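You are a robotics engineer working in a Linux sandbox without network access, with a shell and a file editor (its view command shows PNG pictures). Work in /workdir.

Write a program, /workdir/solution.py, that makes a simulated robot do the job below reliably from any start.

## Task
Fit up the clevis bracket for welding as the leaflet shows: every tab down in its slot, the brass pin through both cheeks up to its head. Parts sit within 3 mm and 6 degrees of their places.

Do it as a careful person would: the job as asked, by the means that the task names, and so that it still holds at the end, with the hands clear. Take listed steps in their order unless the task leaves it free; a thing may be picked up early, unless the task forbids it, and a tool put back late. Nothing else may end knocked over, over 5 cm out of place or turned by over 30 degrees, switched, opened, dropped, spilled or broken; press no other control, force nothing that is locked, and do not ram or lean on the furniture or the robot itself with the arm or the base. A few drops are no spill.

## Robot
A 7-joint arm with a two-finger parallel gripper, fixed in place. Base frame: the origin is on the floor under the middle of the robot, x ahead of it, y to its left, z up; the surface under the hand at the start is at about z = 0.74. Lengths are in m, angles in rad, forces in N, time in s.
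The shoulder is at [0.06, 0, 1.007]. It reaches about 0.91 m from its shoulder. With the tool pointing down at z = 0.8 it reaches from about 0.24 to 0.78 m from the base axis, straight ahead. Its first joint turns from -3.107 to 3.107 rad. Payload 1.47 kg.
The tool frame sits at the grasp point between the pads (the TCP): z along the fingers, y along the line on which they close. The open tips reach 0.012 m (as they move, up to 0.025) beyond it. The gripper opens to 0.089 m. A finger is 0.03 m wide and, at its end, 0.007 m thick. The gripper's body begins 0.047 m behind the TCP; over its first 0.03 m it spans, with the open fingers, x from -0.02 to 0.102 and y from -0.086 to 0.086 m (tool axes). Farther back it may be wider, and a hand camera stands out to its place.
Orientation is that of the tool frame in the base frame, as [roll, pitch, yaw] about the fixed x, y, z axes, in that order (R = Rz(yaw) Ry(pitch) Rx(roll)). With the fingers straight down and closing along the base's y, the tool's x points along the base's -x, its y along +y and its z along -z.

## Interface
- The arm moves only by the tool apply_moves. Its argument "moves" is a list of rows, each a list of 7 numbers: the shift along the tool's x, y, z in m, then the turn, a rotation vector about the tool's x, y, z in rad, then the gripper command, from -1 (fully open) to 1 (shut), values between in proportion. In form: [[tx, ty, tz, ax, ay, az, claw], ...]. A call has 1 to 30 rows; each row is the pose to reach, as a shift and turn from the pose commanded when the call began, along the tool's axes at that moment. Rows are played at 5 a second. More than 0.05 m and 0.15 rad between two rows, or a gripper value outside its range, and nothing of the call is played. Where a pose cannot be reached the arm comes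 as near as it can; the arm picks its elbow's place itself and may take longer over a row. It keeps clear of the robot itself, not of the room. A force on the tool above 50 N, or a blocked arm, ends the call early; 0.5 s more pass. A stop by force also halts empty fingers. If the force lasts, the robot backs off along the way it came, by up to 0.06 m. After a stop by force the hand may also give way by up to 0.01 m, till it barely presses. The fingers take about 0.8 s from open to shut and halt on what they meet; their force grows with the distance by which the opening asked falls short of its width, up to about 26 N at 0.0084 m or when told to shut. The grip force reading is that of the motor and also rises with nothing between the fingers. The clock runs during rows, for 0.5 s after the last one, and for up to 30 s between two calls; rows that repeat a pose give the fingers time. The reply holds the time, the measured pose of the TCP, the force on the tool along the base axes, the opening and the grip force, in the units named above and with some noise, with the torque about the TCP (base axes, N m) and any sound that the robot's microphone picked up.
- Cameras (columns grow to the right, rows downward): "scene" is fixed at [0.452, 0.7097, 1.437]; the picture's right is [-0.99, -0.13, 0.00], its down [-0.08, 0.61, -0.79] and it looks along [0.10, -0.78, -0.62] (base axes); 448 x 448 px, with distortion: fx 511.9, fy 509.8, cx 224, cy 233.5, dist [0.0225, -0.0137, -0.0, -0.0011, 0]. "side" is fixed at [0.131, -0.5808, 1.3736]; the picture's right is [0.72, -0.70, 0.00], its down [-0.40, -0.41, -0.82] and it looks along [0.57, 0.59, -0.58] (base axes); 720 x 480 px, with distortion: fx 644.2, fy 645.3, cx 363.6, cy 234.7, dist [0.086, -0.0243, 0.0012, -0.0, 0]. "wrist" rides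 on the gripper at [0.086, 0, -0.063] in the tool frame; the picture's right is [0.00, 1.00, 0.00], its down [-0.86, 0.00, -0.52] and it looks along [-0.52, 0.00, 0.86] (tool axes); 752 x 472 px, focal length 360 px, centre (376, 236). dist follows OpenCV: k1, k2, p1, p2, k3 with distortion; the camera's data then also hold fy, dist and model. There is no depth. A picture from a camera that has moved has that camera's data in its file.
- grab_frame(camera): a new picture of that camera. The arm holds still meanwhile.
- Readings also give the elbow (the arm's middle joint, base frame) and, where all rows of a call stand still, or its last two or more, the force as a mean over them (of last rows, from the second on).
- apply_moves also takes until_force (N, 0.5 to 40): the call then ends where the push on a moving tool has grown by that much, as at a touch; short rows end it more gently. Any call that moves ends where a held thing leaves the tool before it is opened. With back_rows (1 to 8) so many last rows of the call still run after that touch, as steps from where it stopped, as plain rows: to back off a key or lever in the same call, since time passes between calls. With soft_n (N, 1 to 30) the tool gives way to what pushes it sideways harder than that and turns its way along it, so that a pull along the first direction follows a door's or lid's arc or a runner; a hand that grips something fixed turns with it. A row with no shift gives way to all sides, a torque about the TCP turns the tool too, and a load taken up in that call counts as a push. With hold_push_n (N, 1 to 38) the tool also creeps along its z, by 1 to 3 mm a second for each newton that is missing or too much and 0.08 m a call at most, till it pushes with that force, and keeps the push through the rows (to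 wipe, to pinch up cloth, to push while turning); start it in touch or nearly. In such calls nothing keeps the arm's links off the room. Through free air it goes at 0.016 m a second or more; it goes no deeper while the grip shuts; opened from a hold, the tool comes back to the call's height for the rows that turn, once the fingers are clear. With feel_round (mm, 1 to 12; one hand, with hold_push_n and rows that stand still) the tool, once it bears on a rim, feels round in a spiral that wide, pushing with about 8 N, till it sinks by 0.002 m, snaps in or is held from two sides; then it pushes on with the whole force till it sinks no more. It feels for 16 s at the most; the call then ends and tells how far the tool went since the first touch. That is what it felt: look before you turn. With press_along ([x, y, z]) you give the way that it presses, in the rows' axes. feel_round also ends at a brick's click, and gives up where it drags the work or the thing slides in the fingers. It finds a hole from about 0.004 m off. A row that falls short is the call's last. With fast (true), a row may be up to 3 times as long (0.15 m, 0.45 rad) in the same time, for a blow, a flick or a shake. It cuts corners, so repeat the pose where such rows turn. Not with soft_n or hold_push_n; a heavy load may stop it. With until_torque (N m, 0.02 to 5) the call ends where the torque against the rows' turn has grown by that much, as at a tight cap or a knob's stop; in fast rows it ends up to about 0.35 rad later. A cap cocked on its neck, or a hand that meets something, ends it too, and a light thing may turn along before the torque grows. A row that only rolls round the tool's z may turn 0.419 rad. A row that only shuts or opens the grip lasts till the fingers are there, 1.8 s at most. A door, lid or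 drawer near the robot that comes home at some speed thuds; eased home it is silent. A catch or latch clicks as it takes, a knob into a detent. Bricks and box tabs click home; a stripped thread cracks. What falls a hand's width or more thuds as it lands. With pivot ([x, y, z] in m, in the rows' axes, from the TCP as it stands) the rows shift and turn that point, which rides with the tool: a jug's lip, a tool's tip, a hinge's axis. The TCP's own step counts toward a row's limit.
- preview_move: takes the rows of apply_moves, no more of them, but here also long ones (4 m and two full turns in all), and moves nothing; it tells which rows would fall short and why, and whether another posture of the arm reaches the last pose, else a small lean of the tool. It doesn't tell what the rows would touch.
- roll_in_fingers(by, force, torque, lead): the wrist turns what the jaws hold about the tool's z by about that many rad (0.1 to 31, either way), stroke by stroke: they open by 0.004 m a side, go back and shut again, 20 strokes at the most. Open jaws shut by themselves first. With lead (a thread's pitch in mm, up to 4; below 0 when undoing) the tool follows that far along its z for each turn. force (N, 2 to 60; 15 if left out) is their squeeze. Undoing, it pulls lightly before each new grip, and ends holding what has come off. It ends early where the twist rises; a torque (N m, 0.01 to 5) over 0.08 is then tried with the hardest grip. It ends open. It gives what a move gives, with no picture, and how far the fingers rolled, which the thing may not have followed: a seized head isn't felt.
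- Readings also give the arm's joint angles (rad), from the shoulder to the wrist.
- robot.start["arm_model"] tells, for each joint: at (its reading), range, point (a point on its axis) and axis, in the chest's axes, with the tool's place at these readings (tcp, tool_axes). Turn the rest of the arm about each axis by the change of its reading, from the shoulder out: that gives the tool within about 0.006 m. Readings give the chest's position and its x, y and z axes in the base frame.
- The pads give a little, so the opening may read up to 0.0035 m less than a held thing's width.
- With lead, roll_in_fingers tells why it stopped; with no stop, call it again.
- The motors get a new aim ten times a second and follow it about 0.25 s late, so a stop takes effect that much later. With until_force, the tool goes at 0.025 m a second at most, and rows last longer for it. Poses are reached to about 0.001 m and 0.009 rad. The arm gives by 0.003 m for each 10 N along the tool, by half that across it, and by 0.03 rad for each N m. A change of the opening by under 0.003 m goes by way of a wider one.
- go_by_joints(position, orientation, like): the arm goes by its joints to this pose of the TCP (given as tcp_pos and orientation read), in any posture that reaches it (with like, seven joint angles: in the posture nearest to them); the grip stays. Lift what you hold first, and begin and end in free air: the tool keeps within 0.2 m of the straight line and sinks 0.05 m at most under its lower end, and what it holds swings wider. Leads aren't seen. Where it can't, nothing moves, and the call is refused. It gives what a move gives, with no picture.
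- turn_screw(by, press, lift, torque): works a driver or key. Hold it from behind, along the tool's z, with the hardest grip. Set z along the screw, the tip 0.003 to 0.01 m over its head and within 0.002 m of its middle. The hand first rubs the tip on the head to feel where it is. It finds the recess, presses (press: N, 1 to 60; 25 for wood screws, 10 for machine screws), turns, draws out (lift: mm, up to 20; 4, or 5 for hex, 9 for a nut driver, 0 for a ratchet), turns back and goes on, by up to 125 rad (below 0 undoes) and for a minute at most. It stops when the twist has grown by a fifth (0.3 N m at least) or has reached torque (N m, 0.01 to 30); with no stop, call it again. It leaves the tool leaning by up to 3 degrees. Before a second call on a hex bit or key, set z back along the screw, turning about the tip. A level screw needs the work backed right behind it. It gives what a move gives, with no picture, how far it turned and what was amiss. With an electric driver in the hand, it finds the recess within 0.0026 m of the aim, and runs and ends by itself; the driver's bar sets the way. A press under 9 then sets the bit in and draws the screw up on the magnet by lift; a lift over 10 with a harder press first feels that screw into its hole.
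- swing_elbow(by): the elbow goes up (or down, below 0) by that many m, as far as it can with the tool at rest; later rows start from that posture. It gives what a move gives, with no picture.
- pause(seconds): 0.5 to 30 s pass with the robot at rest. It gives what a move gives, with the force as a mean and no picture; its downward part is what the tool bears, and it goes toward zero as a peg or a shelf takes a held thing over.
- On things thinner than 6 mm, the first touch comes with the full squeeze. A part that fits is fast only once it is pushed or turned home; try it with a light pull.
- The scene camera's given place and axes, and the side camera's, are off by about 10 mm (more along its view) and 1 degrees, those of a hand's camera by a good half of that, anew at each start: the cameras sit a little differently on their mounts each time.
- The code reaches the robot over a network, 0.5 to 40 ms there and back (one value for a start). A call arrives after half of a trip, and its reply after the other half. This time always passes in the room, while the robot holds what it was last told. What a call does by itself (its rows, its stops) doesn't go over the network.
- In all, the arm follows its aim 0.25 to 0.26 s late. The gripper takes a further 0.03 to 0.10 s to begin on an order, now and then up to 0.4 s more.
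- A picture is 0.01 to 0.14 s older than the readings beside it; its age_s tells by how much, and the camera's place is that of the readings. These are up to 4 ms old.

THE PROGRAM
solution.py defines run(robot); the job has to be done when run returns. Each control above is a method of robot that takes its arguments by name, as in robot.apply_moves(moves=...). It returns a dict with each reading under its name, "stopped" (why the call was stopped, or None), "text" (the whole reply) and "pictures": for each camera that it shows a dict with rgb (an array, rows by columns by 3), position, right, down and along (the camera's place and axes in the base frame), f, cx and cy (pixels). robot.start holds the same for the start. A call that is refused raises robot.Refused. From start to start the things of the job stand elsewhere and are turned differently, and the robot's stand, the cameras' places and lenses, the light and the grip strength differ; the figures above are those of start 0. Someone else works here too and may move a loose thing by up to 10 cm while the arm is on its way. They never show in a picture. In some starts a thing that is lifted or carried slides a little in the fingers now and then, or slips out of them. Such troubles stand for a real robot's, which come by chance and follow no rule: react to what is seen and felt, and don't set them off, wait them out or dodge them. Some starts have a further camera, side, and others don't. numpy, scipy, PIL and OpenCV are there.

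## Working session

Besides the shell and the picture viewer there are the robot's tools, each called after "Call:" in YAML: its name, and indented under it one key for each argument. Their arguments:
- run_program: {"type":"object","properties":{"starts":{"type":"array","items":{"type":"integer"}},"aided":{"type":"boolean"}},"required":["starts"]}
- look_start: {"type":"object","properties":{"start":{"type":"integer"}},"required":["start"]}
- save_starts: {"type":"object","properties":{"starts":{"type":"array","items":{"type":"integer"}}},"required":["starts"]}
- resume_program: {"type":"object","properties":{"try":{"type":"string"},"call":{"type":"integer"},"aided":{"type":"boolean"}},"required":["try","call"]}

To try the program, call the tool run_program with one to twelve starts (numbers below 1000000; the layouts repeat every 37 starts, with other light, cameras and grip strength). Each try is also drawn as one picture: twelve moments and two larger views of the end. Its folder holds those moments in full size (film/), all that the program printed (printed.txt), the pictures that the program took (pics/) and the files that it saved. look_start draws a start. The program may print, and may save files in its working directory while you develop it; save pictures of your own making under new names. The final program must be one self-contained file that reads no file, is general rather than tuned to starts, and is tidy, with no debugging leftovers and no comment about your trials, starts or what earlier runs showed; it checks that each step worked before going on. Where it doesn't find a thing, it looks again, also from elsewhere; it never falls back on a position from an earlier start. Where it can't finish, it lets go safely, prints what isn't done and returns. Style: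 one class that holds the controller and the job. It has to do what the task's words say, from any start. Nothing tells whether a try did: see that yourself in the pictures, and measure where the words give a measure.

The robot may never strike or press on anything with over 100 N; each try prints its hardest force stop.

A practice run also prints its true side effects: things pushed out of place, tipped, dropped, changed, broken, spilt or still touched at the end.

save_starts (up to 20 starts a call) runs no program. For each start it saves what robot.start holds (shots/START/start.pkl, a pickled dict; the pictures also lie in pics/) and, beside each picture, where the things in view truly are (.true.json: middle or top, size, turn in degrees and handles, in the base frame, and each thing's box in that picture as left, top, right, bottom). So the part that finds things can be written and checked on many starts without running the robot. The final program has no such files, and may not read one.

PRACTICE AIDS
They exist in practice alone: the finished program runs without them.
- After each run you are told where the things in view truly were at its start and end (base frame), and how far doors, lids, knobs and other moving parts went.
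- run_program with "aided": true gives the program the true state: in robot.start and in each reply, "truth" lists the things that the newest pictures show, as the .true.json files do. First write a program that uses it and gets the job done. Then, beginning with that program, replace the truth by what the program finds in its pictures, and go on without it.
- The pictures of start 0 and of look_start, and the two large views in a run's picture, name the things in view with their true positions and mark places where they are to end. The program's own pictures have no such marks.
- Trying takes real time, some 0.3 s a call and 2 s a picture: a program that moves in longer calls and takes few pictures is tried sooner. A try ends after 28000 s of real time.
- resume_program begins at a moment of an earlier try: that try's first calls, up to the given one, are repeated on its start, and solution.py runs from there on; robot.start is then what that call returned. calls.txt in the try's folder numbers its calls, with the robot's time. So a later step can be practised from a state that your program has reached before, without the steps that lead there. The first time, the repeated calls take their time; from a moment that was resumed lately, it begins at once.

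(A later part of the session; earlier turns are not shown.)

```bash
cd /workdir && ls && cat build.sh && wc -l src/* && cat src/a_geometry.py
```

```text
base2.py
baseline.py
build.sh
cal0.npy
cal12.pkl
calib.py
collect1.py
kin.py
lib.py
lst.py
pics
runs
shots
slips.py
solution.py
src
start0
t1.py
t10.py
t11.py
t12.py
t2.py
t3.py
t4.py
t5.py
t6.py
t7.py
t8.py
t9.py
t_common.py
t_log.py
v
vis.py
#!/bin/bash
cd /workdir
cat src/a_geometry.py src/b_vision.py src/c_job.py > solution.py
for f in "$@"; do cat src/$f.py >> solution.py; done
python3 -c "import ast;ast.parse(open('/workdir/solution.py').read())" && wc -l solution.py
  272 src/a_geometry.py
  333 src/b_vision.py
  498 src/c_job.py
    9 src/x_settle.py
   90 src/z_dev.py
 1202 total
"""Fits up the clevis bracket: the web, both cheeks, four gussets, then the pin.

Everything is found with the wrist camera, by matching the edges of the drawn parts to its pictures.
Poses are 4 x 4 matrices in the robot's base frame. Lengths are in metres, those of drawings in mm.
"""
from contextlib import suppress
from functools import lru_cache
from itertools import permutations, product
from types import SimpleNamespace as Record

import cv2
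import numpy as np
from numpy.linalg import inv, norm
from scipy.ndimage import map_coordinates
from scipy.optimize import least_squares
from scipy.spatial import ConvexHull, cKDTree
from scipy.spatial.transform import Rotation

MM = 0.001
X, Y, Z = np.eye(3)


# Geometry

def frame(turn=(0, 0, 0), at=(0, 0, 0)):
    """The pose, or the poses, of these rotation vectors and positions."""
    turn, at = np.broadcast_arrays(np.asarray(turn, float), np.asarray(at, float))
    pose = np.zeros(at.shape[:-1] + (4, 4))
    pose[..., :3, :3] = Rotation.from_rotvec(turn.reshape(-1, 3).copy()).as_matrix().reshape(at.shape + (3,))
    pose[..., :3, 3] = at
    pose[..., 3, 3] = 1
    return pose


def apply(pose, points):
    return points @ np.swapaxes(pose[..., :3, :3], -1, -2) + pose[..., None, :3, 3]


def unit(vectors):
    return vectors / np.maximum(norm(vectors, axis=-1, keepdims=True), 1e-12)


def arc(x, y, radius, start, end, count):
    return [(x + radius * np.cos(a), y + radius * np.sin(a)) for a in np.radians(np.linspace(start, end, count))]


def box(*spans):
    return np.array(list(product(*spans)), float)


def planes(points):
    """The faces of the convex body round the points, as rows of normal and offset."""
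    return np.unique(ConvexHull(points).equations.round(7), axis=0)


def outside(points, faces):
    """How far the points are outside a convex body, at least."""
    return (points @ faces[:, :3].T + faces[:, 3]).max(-1)


def edges(rings, marks, spacing):
    """Samples of the edges of a body lofted through rings, and of the loops marked on its end faces."""
    along, across = np.roll(rings, -1, 1) - rings, np.diff(rings, axis=0)
    sides = unit(np.cross(along[:-1] + along[1:], across))
    cap = np.broadcast_to(unit(across.sum((0, 1))), rings[:1].shape)
    faces = np.concatenate([-cap, sides, cap])
    groups = [(rings, along, faces[:-1], faces[1:]), (rings[:-1], across, sides, np.roll(sides, 1, 1))]
    for loop, side in marks:
        normal = np.broadcast_to(side * cap[0, 0], loop.shape)
        groups.append((loop, np.roll(loop, -1, 0) - loop, normal, normal))
    start, span, left, right = (np.concatenate([g[k].reshape(-1, 3) for g in groups]) for k in range(4))
    count = np.maximum(1, np.round(norm(span, axis=1) / spacing)).astype(int)
    share = np.concatenate([(np.arange(n) + 0.5) / n for n in count])[:, None]
    start, step, span, left, right = (np.repeat(a, count, 0) for a in (start, span / count[:, None], span, left, right))
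    bend = (left * right).sum(1)
    crease = np.where(bend > 0.9999, 1.0, np.where(bend < 0.8, 0.5, 0.0))
    keep = (norm(step, axis=1) > 0.2 * spacing) & ((np.cross(left, right) * step).sum(1) < 1e-9)
    fields = dict(at=start + share * span, step=step, left=left, right=right, crease=crease)
    return Record(**{name: value[keep].astype(np.float32) for name, value in fields.items()})


def solid(name, rings, marks=(), inner=(), colour="steel", **more):
    corners = rings.reshape(-1, 3)
    return Record(name=name, coarse=edges(rings, marks, 9 * MM), fine=edges(rings, marks, 2.5 * MM),
                  corners=corners[ConvexHull(corners).vertices], faces=planes(corners), inner=inner,
                  colour=colour, radius=norm(corners, axis=1).max(), **more)


# The drawings

def plate(name, outline, thick, middle, inner, depth, pinches, holes=()):
    """A tabbed plate. Its x runs along the slot, y through the plate and z up, from its centre of mass.

    The fingers reach over its faces by depth, or hold it by its rim between one of the pairs of points in pinches.
    """
    def spatial(loop, y):
        return np.insert(np.subtract(loop, middle), 1, y, axis=1) * MM

    rings = np.array([spatial(outline, thick / 2), spatial(outline, -thick / 2)])
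    marks = [(spatial(hole, -side * thick / 2), side) for hole in holes for side in (-1, 1)]
    return solid(name, rings, marks, spatial(inner, 0), thick=thick * MM, foot=spatial([(0, 0)], 0)[0],
                 depth=depth * MM, pinches=[spatial(pair, 0) for pair in pinches])


def pin(profile, middle):
    """The pin. Its x runs from the head to the point, from its centre of mass."""
    circle = np.array(arc(0, 0, 1, 10, 350, 18))
    rings = np.array([np.insert(radius * circle, 0, x - middle, axis=1) for x, radius in profile]) * MM
    inner = np.outer(np.linspace(5, 85, 9) - middle, X) * MM
    return solid("pin", rings, (), inner, "brass", thick=2 * profile[0][1] * MM, foot=rings[-1].mean(0))


def base_plate(slots):
    """The slotted plate, from the middle of its top."""
    outline = sum((arc(x * 50, y * 70, 5, a, a + 90, 4)
                   for x, y, a in ((1, 1, 0), (-1, 1, 90), (-1, -1, 180), (1, -1, 270))), [])
    rings = np.array([np.insert(outline, 2, z, axis=1) for z in (-10, 0)]) * MM
    rims = [np.array([(x - a, y - b, 0), (x + a, y - b, 0), (x + a, y + b, 0), (x - a, y + b, 0)]) * MM
            for x, y, a, b in slots]
    return solid("base plate", rings, [(rim, 1) for rim in rims], box((-40, 0, 40), (-35, 10, 35), (0,)) * MM)


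TAB = 9 * MM
WEB = plate("web", [(-8.75, 0), (8.75, 0), (8.75, 9), (13.5, 9), (17.5, 13), (17.5, 41), (-17.5, 41), (-17.5, 13),
                    (-13.5, 9), (-8.75, 9)],
            6, (0, 23), box((-12, 0, 12), (17, 36)), 21, [[(-17.5, 20), (17.5, 20)], [(0, 0), (0, 41)]])
CHEEK = plate("cheek", [(-42, 9), (-33.75, 9), (-33.75, 0), (-14.25, 0), (-14.25, 9), (14.25, 9), (14.25, 0),
                        (33.75, 0), (33.75, 9), (42, 9), (42, 31), *arc(0, 59, 24, 28, 152, 9), (-42, 31)],
              8, (0, 35.5), [*box((-35, 0, 35), (16, 30)), (-17, 52), (17, 52), (0, 76)], 33, [[(-42, 20), (42, 20)]],
              holes=[arc(0, 59, 8.5, 0, 330, 12)])
GUSSET = plate("gusset", [(-8.75, 0), (8.75, 0), (8.75, 9), (16.5, 9), (16.5, 15.8), (-9.9, 43), (-19.5, 43),
                          (-19.5, 13), (-15.5, 9), (-8.75, 9)],
               6, (-4.5, 20), [(-14, 17), (-14, 27), (-14, 38), (-2, 15), (-3, 27), (10, 14)], 22,
               [[(-19.5, 13.5), (16.5, 13.5)], [(-9, 0), (-9, 43)], [(-13.5, 6.1), (6.8, 25.8)]])
PIN = pin([(0, 12), (20, 12), (20, 8), (89, 8), (96, 5)], 38)
BASE = base_plate([(0, 0, 3.1, 9.1)] + [(x * 24, y * 22, 10.1, 4.1) for x, y in box((-1, 1), (-1, 1))]
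                  + [(x * 28, y * 45.5, 3.1, 9.1) for x, y in box((-1, 1), (-1, 1))])


# The hand

OPEN = 0.089
CAMERA = np.array([0.086, 0, -0.063])
SHOULDER = np.array([0.06, 0, 1.007])


def fingertip(width):
    """How far the fingertips reach beyond the TCP at an opening."""
    return np.interp(width, (0.015, 0.03, 0.045, 0.06, 0.075, 0.084, 0.089), (25.1, 24.9, 23.7, 21.3, 17.5, 14.3, 12.3)) * MM


def hand_boxes(width):
    """The hand in the tool frame, as boxes given by their spans along x, y and z. The fingers come first."""
    gap, tip = width / 2 / MM, fingertip(width) / MM
    finger = [((-15, 15), (gap, gap + 7), (tip - 17, tip)), ((-15, 15), (gap, gap + 14), (tip - 36, tip - 17)),
              ((-16, 16), (gap, gap + 23), (tip - 56, tip - 36)), ((-10, 10), (gap, 54 + 0.72 * gap), (-90, tip - 54))]
    rest = [((-22, 24), (-52, 52), (-90, -47)), ((-36, 36), (-50, 50), (-250, -100)),
            ((-56, -35), (-16, 16), (-125, -81)), ((72, 106), (-25, 25), (-100, -56))]
    return np.array([(x, (side * y[0], side * y[1]), z) for x, y, z in finger for side in (-1, 1)] + rest) * MM


@lru_cache(maxsize=None)
def hand_points(width):
    """Points along the edges of the hand's boxes, in the tool frame."""
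    points = []
    for index, spans in enumerate(hand_boxes(width)):
        for axis, (low, high) in enumerate(spans):
            line = np.linspace(low, high, int(abs(high - low) / (4 * MM if index < 4 else 9 * MM)) + 2)
            points.append(box(*spans[:axis], line, *spans[axis + 1:]))
    return np.unique(np.concatenate(points), axis=0)


def tool_pose(aims):
    """The tool's poses for aims, which are x, y, z and the yaw, tilt and roll from pointing straight down."""
    aims = np.asarray(aims, float)
    return frame(Rotation.from_euler("ZYX", aims[..., 3:]).as_rotvec(), aims[..., :3]) @ frame(Y * np.pi)


def bearing(positions):
    return np.arctan2(positions[..., 1], positions[..., 0] - SHOULDER[0])


def aim_of(poses, yaw=None):
    """The aims for poses of the tool. The yaw is within the wrist's range, or is the given one's near neighbour."""
    x, y, z, position = np.moveaxis(poses @ frame(Y * np.pi), (-1, -2), (0, 1))[:, :3]
    aims = np.stack([*position, np.arctan2(x[1], x[0]), np.arctan2(-x[2], np.hypot(*x[:2])), np.arctan2(y[2], z[2])], -1)
    least = yaw - np.pi if yaw is not None and np.cos(aims[3] - yaw) > 0.9 else bearing(aims)
    aims[..., 3] = least + (aims[..., 3] - least) % (2 * np.pi)
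    return aims


def wrist_turn(aims):
    return np.pi + bearing(aims) - aims[..., 3]


def within_reach(poses):
    wrist = poses[..., :3, 3] - 0.247 * poses[..., :3, 2] - SHOULDER
    radius = norm(wrist[..., :2], axis=-1)
    return (np.hypot(radius - 0.076, wrist[..., 2]) < 0.636) & (radius > 0.25)


def reachable(aim):
    """The aim, drawn in toward the robot as far as its reach demands."""
    aims = aim - np.outer(np.linspace(0, 0.3, 101), np.r_[unit(aim[:2] - SHOULDER[:2]), 0, 0, 0, 0])
    return aims[within_reach(tool_pose(aims)).argmax()]


def between(stops, step):
    """Aims along straight lines through the stops, from the first one on, at most step metres apart."""
    lines = []
    for start, end in zip(stops, stops[1:]):
        count = int(max(norm(end[:3] - start[:3]) / step, norm(end[3:] - start[3:]) / 0.12)) + 1
        lines.append(np.linspace(start, end, count + 1)[1:])
    return np.concatenate(lines)


# Grasps

def grasp(tip, approach, closing, width, spare, cost):
    """The tool's pose on a part for fingertips at tip. spare is how much wider the fingers open to get there."""
    pose = frame(at=tip - approach * fingertip(width))
    pose[:3, :3] = np.c_[np.cross(closing, approach), closing, approach]
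    return Record(pose=pose, width=width, opening=min(width + spare, OPEN), cost=cost)


def face_grasps(shape):
    """Grasps of a plate by its faces, or of the pin by its head."""
    if shape is PIN:
        head = shape.corners[:, 0].min() + 1.5 * MM
        for roll, side, deep in product((0, -0.3, 0.3, -0.6, 0.6), (-1, 1), (13, 9, 5)):
            _, closing, up = frame(X * roll)[:3, :3].T
            yield grasp(X * head - up * deep * MM, -up, side * closing, shape.thick, 0.016, 0.15 * (13 - deep) + (side < 0))
        return
    angles = np.r_[np.linspace(-0.24, 0.24, 13), np.linspace(0.35, 2 * np.pi - 0.35, 29)]
    for angle, side, aside, short in product(angles, (-1, 1), np.linspace(-10, 10, 9), (0, 4, 8)):
        across, _, up = frame(Y * angle)[:3, :3].T
        tip = up * ((shape.corners @ up).max() - shape.depth + short * MM) + across * aside * MM
        yield grasp(tip, -up, side * Y, shape.thick, 0.018, 0.05 * abs(aside) + 0.2 * short)


def rim_grasps(shape):
    """Grasps of a plate by its rim, with the fingers coming down to just short of the face on which it may lie."""
    for (one, other), face, side in product(getattr(shape, "pinches", ()), (-1, 1), (-1, 1)):
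        closing = side * unit(other - one)
        low = (one + other) / 2 - face * Y * (shape.thick / 2 - 0.8 * MM)
        for degrees in (0, -20, 20, -45, 45, -55, 55, -65, 65, -90, 90):
            approach = frame(closing * np.radians(degrees))[:3, :3] @ (-face * Y)
            across = np.cross(closing, approach)
            for aside in [15 * np.sign(face * across[1])] if degrees else (0, -9, 9):
                yield grasp(low + across * aside * MM, approach, closing, norm(other - one), 0.012, 1 + 0.03 * abs(aside))


def twins(shape):
    """The turns that leave a part as it was."""
    if shape is PIN:
        return frame(np.outer((0, -0.3, 0.3, -0.6, 0.6), X))
    return frame(np.outer((0,) if shape is GUSSET else (0, np.pi), Z))


def effort(poses):
    """How awkward the tool's poses are for the arm: infinite where it can't or shouldn't go."""
    aims = aim_of(poses)
    tilt = np.arccos(np.clip(-poses[:, 2, 2], -1, 1))
    outward = poses[:, 0, 2] * np.cos(bearing(aims)) + poses[:, 1, 2] * np.sin(bearing(aims))
    twist = np.abs(wrist_turn(aims))
    fit = within_reach(poses) & (tilt < 1.2) & (np.abs(outward) < 0.5) & (np.abs(poses[:, 2, 1]) < 0.8)
    return np.where(fit, 3 * tilt + 0.05 * twist + 10 * np.maximum(twist - 2.9, 0), np.inf)


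def way_out(pose):
    """The direction in which open fingers leave a part: as near to straight up as the jaws' plane allows."""
    return unit(Z - pose[2, 1] * pose[:3, 1])
```

```bash
cd /workdir && cat src/b_vision.py
```

```text
# Seeing

DIRECTIONS = 12


def log_colours(rgb):
    return np.log(cv2.GaussianBlur(rgb.astype(np.float32), (0, 0), 1.0) + 6)


def colour_maps(rgb, wood):
    """How much each pixel looks like steel, brass, the red jig and any fixture, judged against the bench top's wood."""
    colours = log_colours(rgb) - wood
    red, green, blue = np.moveaxis(colours, -1, 0)
    wooden = np.ptp(colours[::4, ::4], axis=2) < 0.06
    dark = np.median(green[::4, ::4][wooden] if wooden.mean() > 0.03 else green) - green
    jig = (red - green - 0.25) / 0.15
    maps = dict(steel=(blue - red + 0.3 * np.clip(dark - 0.2, 0, 0.8) - 0.07) / 0.1,
                brass=np.minimum((green - blue - 0.2) / 0.2, 1 - jig), jig=jig, fixture=(red - blue - 0.06) / 0.1)
    return {name: np.uint8(255 * np.clip(value, 0, 1)) for name, value in maps.items()}


def edge_points(rgb, near):
    """The edge points of a picture within the mask near, to a fraction of a pixel, and their normals' angles."""
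    smooth = cv2.GaussianBlur(rgb.astype(np.float32), (0, 0), 0.9)
    gx, gy = (cv2.Scharr(smooth, cv2.CV_32F, *way) / 32 for way in ((1, 0), (0, 1)))
    a, b, c = (gx * gx - gy * gy).mean(2), 2 * (gx * gy).mean(2), (gx * gx + gy * gy).mean(2)
    strength = np.sqrt((c + np.hypot(a, b)) / 2)
    row, column = np.nonzero(near & (strength > 2.0 * np.median(strength)))
    angle = np.arctan2(b[row, column], a[row, column]) / 2
    pixel, normal = np.c_[column, row], np.c_[np.cos(angle), np.sin(angle)]
    behind, before, here, after, ahead = (
        map_coordinates(strength, (pixel + k * normal).T[::-1], order=1, mode="nearest") for k in (-3, -1, 0, 1, 3))
    peak = (here >= before) & (here > after) & (here > 1.6 * np.minimum(behind, ahead))
    shift = (before - after)[peak] / (2 * (before - 2 * here + after)[peak])
    return pixel[peak] + shift[:, None] * normal[peak], angle[peak]


def signature(pixels, angles):
    return np.c_[pixels, 2.5 * np.cos(2 * angles), 2.5 * np.sin(2 * angles)]


def project(view, points):
    local = apply(inv(view.camera), points)
    return view.focal * local[..., :2] / np.maximum(local[..., 2:], 0.01) + view.centre


def lookup(image, column, row):
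    """The image's values at these pixels. Those outside of it take the value of its border."""
    column, row = (np.asarray(a, np.float32) for a in (column, row))
    rows = (a.reshape(-1, a.shape[-1]) for a in (column, row))
    return cv2.remap(image, *rows, cv2.INTER_NEAREST, borderMode=cv2.BORDER_REPLICATE).reshape(column.shape)


def shows(view, point):
    return bool(lookup(view.free, *project(view, point[None]).T)[0])


def outline(view, shape, samples, poses):
    """Column, row, normal's angle and visible length of a shape's edge samples in a view, for each pose."""
    local = (inv(view.camera) @ poses).astype(np.float32)
    turn, shift = local[:, :3, :3], local[:, :3, 3:]
    at = (turn.reshape(-1, 3) @ samples.at.T).reshape(len(poses), 3, -1) + shift
    step = (turn.reshape(-1, 3) @ samples.step.T).reshape(at.shape)
    eye = -(turn * shift).sum(1)
    left, right = (eye @ side.T > (side * samples.at).sum(1) for side in (samples.left, samples.right))
    weight = (left ^ right) + (left & right) * samples.crease * (shape is not PIN)
    if shape in (WEB, CHEEK, GUSSET):
        weight[np.ix_(poses[:, 2, 2] > 0.95, samples.at[:, 2] < shape.foot[2] + 0.9 * TAB)] = 0
    depth = np.maximum(at[:, 2], 0.01)
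    x, y = at[:, 0] / depth, at[:, 1] / depth
    dx, dy = step[:, 0] - x * step[:, 2], step[:, 1] - y * step[:, 2]
    length, angle = cv2.cartToPolar(-dy, dx)
    return view.focal * x + float(view.centre[0]), view.focal * y + float(view.centre[1]), angle, weight * length


def hidden(points, eye, bodies):
    """Which points lie behind one of the convex bodies, each given by its faces."""
    covered = np.zeros(len(points), bool)
    for faces in bodies:
        height = faces[:, :3] @ eye + faces[:, 3]
        slope = (points - eye) @ faces[:, :3].T
        crossing = -height / np.where(np.abs(slope) < 1e-9, 1e-9, slope)
        enter = np.where(slope < 0, crossing, 0).max(1)
        covered |= enter < np.where(slope >= 0, crossing, np.inf).min(1).clip(max=0.99)
    return covered


def body(thing):
    return thing.shape.faces @ inv(thing.pose)


def visible(view, shape, pose, others):
    """Which fine edge samples of a shape the view shows, with their pixels, normals' angles and lengths."""
    column, row, angle, length = (a[0] for a in outline(view, shape, shape.fine, pose[None]))
    shown = np.flatnonzero((length > 0) & (lookup(view.free, column, row) > 0))
    shown = shown[~hidden(apply(pose, shape.fine.at[shown]), view.camera[:3, 3], [body(o) for o in others])]
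    return shown, np.c_[column, row][shown], angle[shown], length[shown]


def match(view, shape, pose, others, reach):
    """Pairs a shape's visible edge samples with the picture's edge points that are within reach pixels."""
    shown, pixels, angles, lengths = visible(view, shape, pose, others)
    gap, nearest = view.tree.query(signature(pixels, angles))
    normals = np.c_[np.cos(angles), np.sin(angles)]
    near = gap < reach
    return Record(at=shape.fine.at[shown][near], target=view.points[nearest[near]], normal=normals[near],
                  weight=np.sqrt(lengths[near] / (2.5 * MM)), found=lengths[near].sum(), shown=lengths.sum())


def misfit(view, pose, pairs):
    return ((project(view, apply(pose, pairs.at)) - pairs.target) * pairs.normal).sum(-1) * pairs.weight


def support(views, shape, pose, others):
    """The share of a shape's visible edges that the pictures bear out."""
    pairs = [match(view, shape, pose, others, 1.5) for view in views]
    return sum(p.found for p in pairs) / max(sum(p.shown for p in pairs), shape.radius * len(views))


def refine(views, shape, pose, others, doubt=(0.1, 0.1, 0.1, 0.004, 0.004, 0.004), pivot=None):
    """The pose near the given one that fits best. doubt is how far it may be off, in the pivot's turns and shifts."""
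    def changed(changes):
        return pivot @ frame(*np.split(changes * doubt, 2, axis=-1)) @ inv(pivot) @ pose

    pivot = pose if pivot is None else pivot
    change = np.zeros(6)
    for reach in (4, 3, 2.5, 2, 1.5, 1.5):
        poses = changed(change + np.r_[np.zeros((1, 6)), 0.01 * np.eye(6)])
        errors = np.hstack([misfit(view, poses, match(view, shape, poses[0], others, reach)) for view in views])
        slope = (errors[1:] - errors[0]) / 0.01
        trusted = slope / (1 + (errors[0] / (0.25 * reach)) ** 2)
        change -= np.linalg.solve(trusted @ slope.T + np.eye(6), trusted @ errors[0] + change)
    return changed(change)


def edge_distances(view, others):
    """For each direction and pixel, the distance to an edge point that no known thing explains, in quarter pixels."""
    fresh = np.ones(len(view.points), bool)
    for other in others:
        _, pixels, angles, _ = visible(view, other.shape, other.pose, [o for o in others if o is not other])
        if len(pixels):
            nearest = cKDTree(signature(pixels, angles)).query(view.tree.data, distance_upper_bound=8)[1]
            near = np.flatnonzero(nearest < len(pixels))
            across = np.c_[np.cos(angles), np.sin(angles)][nearest[near]]
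            aside = np.abs(((view.points[near] - pixels[nearest[near]]) * across).sum(1))
            fresh[near[(aside < 1.5) & (np.cos(2 * (view.angles[near] - angles[nearest[near]])) > 0.6)]] = False
    maps = []
    for direction in np.arange(DIRECTIONS) * np.pi / DIRECTIONS:
        column, row = np.round(view.points[fresh & (np.cos(2 * (view.angles - direction)) > 0.8)]).astype(int).T
        blank = np.ones(view.free.shape, np.uint8)
        blank[row.clip(0, len(blank) - 1), column.clip(0, blank.shape[1] - 1)] = 0
        distance = np.minimum(4 * cv2.distanceTransform(blank, cv2.DIST_L2, 3).clip(max=100), 254)
        maps.append(np.where(view.free, distance, 255).astype(np.uint8))
    return np.concatenate(maps)


def tint(view, colour, points):
    """1 where the view shows that colour at the points, -1 where it shows another, and 0 where it can't tell."""
    column, row = np.moveaxis(project(view, points), -1, 0)
    return (lookup(view.colours[colour], column, row) / 127.5 - 1) * lookup(view.free, column, row)


def tinted(views, shape, poses):
    """For each pose, how many of the views bear out the shape's colour, less those that speak against it."""
    batches = [apply(poses[first:first + 5000], shape.inner) for first in range(0, len(poses), 5000)]
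    return np.concatenate([sum(tint(view, shape.colour, points).mean(1) for view in views) for points in batches])


def merit(views, distances, shape, poses, blur):
    """How well each pose agrees with the views' edges, taken to be blur metres wide, and with their colours."""
    scores = 0.4 * np.minimum(tinted(views, shape, poses), 0.7 * len(views))
    for view, maps in zip(views, distances):
        width = max(0.9, blur * view.focal / norm(poses[0, :3, 3] - view.camera[:3, 3]))
        worth = np.append(np.exp(-0.5 * (np.arange(255) / 4 / width) ** 2) - 0.35, 0).astype(np.float32)
        for first in range(0, len(poses), 400):
            column, row, angle, length = outline(view, shape, shape.coarse, poses[first:first + 400])
            direction = np.rint(angle * (DIRECTIONS / np.pi))
            direction -= DIRECTIONS * np.floor((direction + 0.5) / DIRECTIONS)
            distance = lookup(maps, column, row.clip(0, len(view.free) - 1) + direction * len(view.free))
            scores[first:first + 400] += (cv2.LUT(distance, worth) * length).sum(1) / (6 * shape.radius)
    return scores


def search(views, shape, seeds, others, random, count=4):
    """The best fitting poses that the seeds lead to, distinct from each other."""
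    distances = [edge_distances(view, others) for view in views]
    poses = seeds[np.argsort(-merit(views, distances, shape, seeds, 2.5 * MM))]
    for keep, blur in ((600, 2.5), (400, 2), (250, 2), (150, 1.5), (100, 1.2), (60, 1), (40, 0.8), (30, 0.6)):
        poses = poses[:keep]
        steps = random.normal(size=(len(poses), 16, 6)) * blur * MM * random.uniform(0.3, 1, (len(poses), 16, 1))
        steps[:, 0] = 0
        tried = poses[:, None] @ frame(steps[..., :3] * 1.5 / shape.radius, steps[..., 3:])
        scores = merit(views, distances, shape, tried.reshape(-1, 4, 4), blur * MM).reshape(len(poses), -1)
        poses = tried[np.arange(len(poses)), scores.argmax(1)][np.argsort(-scores.max(1))]
    best = []
    for pose in poses:
        if len(best) < count and all(apart(shape, pose, other) > 3 * MM for other in best):
            best.append(pose)
    return best


def apart(shape, one, other):
    """How far the corners of a shape in one pose are outside the same shape in the other pose."""
    return outside(apply(inv(other) @ one, shape.corners), shape.faces).max()


def patches(views, colour, level, share, low=(0.25, -0.62), high=(0.95, 0.66)):
    """The outlines and areas of the patches at a height that have a colour in that share of the views, largest first."""
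    cell = 2.5 * MM
    x, y = np.mgrid[low[0]:high[0]:cell, low[1]:high[1]:cell]
    tints = np.array([tint(view, colour, np.dstack([x, y, np.full(x.shape, level)])) for view in views])
    seen, against = (tints != 0).sum(0), (tints < -0.3).sum(0)
    mask = np.uint8((seen > 1) & (against <= (1 - share) * seen))
    mask = cv2.morphologyEx(mask, cv2.MORPH_CLOSE, np.ones((3, 3), np.uint8))
    contours = cv2.findContours(mask, cv2.RETR_EXTERNAL, cv2.CHAIN_APPROX_SIMPLE)[0]
    outlines = [(c[:, :, ::-1] + box((-0.5, 0.5), (-0.5, 0.5))).reshape(-1, 2) * cell + low for c in contours]
    hulls = sorted(map(ConvexHull, outlines), key=lambda hull: -hull.volume)
    return [(hull.points[hull.vertices], hull.volume) for hull in hulls]


def rectangle(polygon):
    return cv2.boxPoints(cv2.minAreaRect(np.float32(polygon / MM))).astype(float) * MM


def calibrate(close, far, rough, random):
    """The camera's true place on its mount and the base plate's pose, from close and far views of the bare plate."""
    def unpack(numbers):
        mount = frame(numbers[:3], numbers[3:6])
        for view in views:
            view.camera = view.nominal @ mount
        return mount, rough @ frame(Z * numbers[6], numbers[7:])

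    def solve(numbers, errors, scale):
        return least_squares(lambda n: np.concatenate([*errors(unpack(n)[1]), n[:6] / 0.05]), numbers,
                             loss="soft_l1", f_scale=scale, x_scale=MM).x

    views, numbers, sightings = close + far, np.zeros(10), []
    for view in close:
        seeds = rough @ frame(Z * random.normal(0, 0.04, (6000, 1)), random.normal(0, 0.012, (6000, 3)))
        pose = refine([view], BASE, search([view], BASE, seeds, [], random)[0], [])
        if support([view], BASE, pose, []) > 0.5:
            sightings.append((view, project(view, apply(pose, BASE.inner))))
    if len(sightings) < 4:
        return None
    numbers = solve(numbers, lambda base: [(project(v, apply(base, BASE.inner)) - at).ravel() for v, at in sightings], 1)
    for reach in (4, 3, 2, 1.5):
        base = unpack(numbers)[1]
        pairs = [match(view, BASE, base, [], reach) for view in views]
        numbers = solve(numbers, lambda base: [misfit(v, base, p) for v, p in zip(views, pairs)], 0.2)
    mount, base = unpack(numbers)
    return (mount, base) if support(views, BASE, base, []) > 0.7 else None


def resting_turns(shape, count, random, fallen):
    """Random orientations in which a part may rest: upright, or if it may have fallen also flat, leaning or tipped."""
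    lean, tip = np.zeros((2, count))
    if fallen and shape is PIN:
        tip = random.normal(0, 0.15, count)
    elif fallen:
        kind = random.choice(4, count, p=(0.25, 0.35, 0.25, 0.15))
        lean = np.choose(kind, (0, np.pi / 2, random.uniform(0, np.pi / 2, count), 0)) * random.choice((-1, 1), count)
        tip = np.where(kind > 0, random.uniform(-np.pi, np.pi, count), 0)
    turns = Rotation.from_euler("ZXY", np.c_[random.uniform(-np.pi, np.pi, count), lean, tip])
    return frame(turns.as_rotvec())


def locate(views, shape, low, high, bench, others, random, fallen):
    """The best pose of a part that rests between the corners low and high, and how well the views bear it out."""
    turns = resting_turns(shape, 3000, random, fallen)
    drop = apply(turns, shape.corners)[..., 2].min(1)
    count = int(np.clip(np.prod(high - low) * (2e7 if fallen else 3e6), 1e4, 6e5))
    which = random.integers(len(turns), size=count)
    raised = random.uniform(-0.001, np.where(random.random(count) < 0.2 * fallen, 0.06, 0.02))
    middles = np.c_[random.uniform(low, high, (count, 2)), bench - drop[which] + raised]
    likely = np.concatenate([sum(tint(view, shape.colour, some) for view in views) > 0.4 * len(views)
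                             for some in np.array_split(middles, 30)])
    seeds = frame(at=middles[likely]) @ turns[which[likely]]
    if len(seeds):
        seeds = seeds[tinted(views, shape, seeds) > 0.3 * len(views)][:200000]
    if not len(seeds):
        return None, 0
    return best_fit(views, shape, search(views, shape, seeds, others, random), others)


def best_fit(views, shape, starts, others):
    """The best of the poses that these starts are refined to, and how well the views bear it out."""
    poses = [refine(views, shape, pose, others) for pose in starts]
    if shape is PIN:
        poses = [pose @ frame(X * np.arctan2(-pose[2, 1], pose[2, 2])) for pose in poses]
    scores = [belief(views, shape, pose, others) for pose in poses]
    return poses[np.argmax(scores)], max(scores)


def overlaps(shape, pose, others):
    """Whether a part in this pose would be inside of another one. The brass pin may pass through the steel."""
    inner = apply(pose, shape.inner)
    return any(outside(inner, body(other)).min() < MM for other in others if other.shape.colour == shape.colour)


def belief(views, shape, pose, others):
    """From 0 to 1, how well the views bear out both the edges and the colour of a part in this pose."""
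    if overlaps(shape, pose, others):
        return 0
    tints = np.concatenate([tint(view, shape.colour, apply(pose, shape.inner)) for view in views])
    wrong = (tints < 0).sum() / max((tints != 0).sum(), 1)
    return support(views, shape, pose, others) * (1 - wrong * (0.5 if shape is PIN else 1.5))


def make_view(picture, tool, width, wood, mount):
    """A picture of the wrist camera, made ready for matching. mount is the camera's true place from its nominal one."""
    nominal = frame(Rotation.from_matrix(np.c_[picture["right"], picture["down"], picture["along"]]).as_rotvec(),
                    picture["position"])
    colours = colour_maps(picture["rgb"], wood)
    near = cv2.dilate(np.maximum(colours["steel"], colours["brass"]), np.ones((7, 7), np.uint8)) > 127
    points, angles = edge_points(picture["rgb"], near & (cv2.erode(colours["brass"], np.ones((5, 5), np.uint8)) < 127))
    view = Record(nominal=nominal, focal=float(picture["f"]), centre=np.array([picture["cx"], picture["cy"]]) - 0.5,
                  tool=tool, width=width, colours=colours, points=points, angles=angles,
                  tree=cKDTree(signature(points, angles)))
    return mounted(view, mount)


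def mounted(view, mount):
    """Sets the view's camera, and masks its border and the fingers: widely while the mount isn't known."""
    view.camera = view.nominal if mount is None else view.nominal @ mount
    covered = np.zeros(view.colours["steel"].shape, np.uint8)
    for spans in hand_boxes(view.width)[:6]:
        pixels = project(view, apply(view.tool, box(*spans)))
        cv2.fillConvexPoly(covered, cv2.convexHull(np.int32(np.round(pixels))), 1)
    free = 1 - cv2.dilate(covered, np.ones((61, 61) if mount is None else (5, 5), np.uint8))
    view.free = np.pad(free[3:-3, 3:-3], 3)
    return view
```

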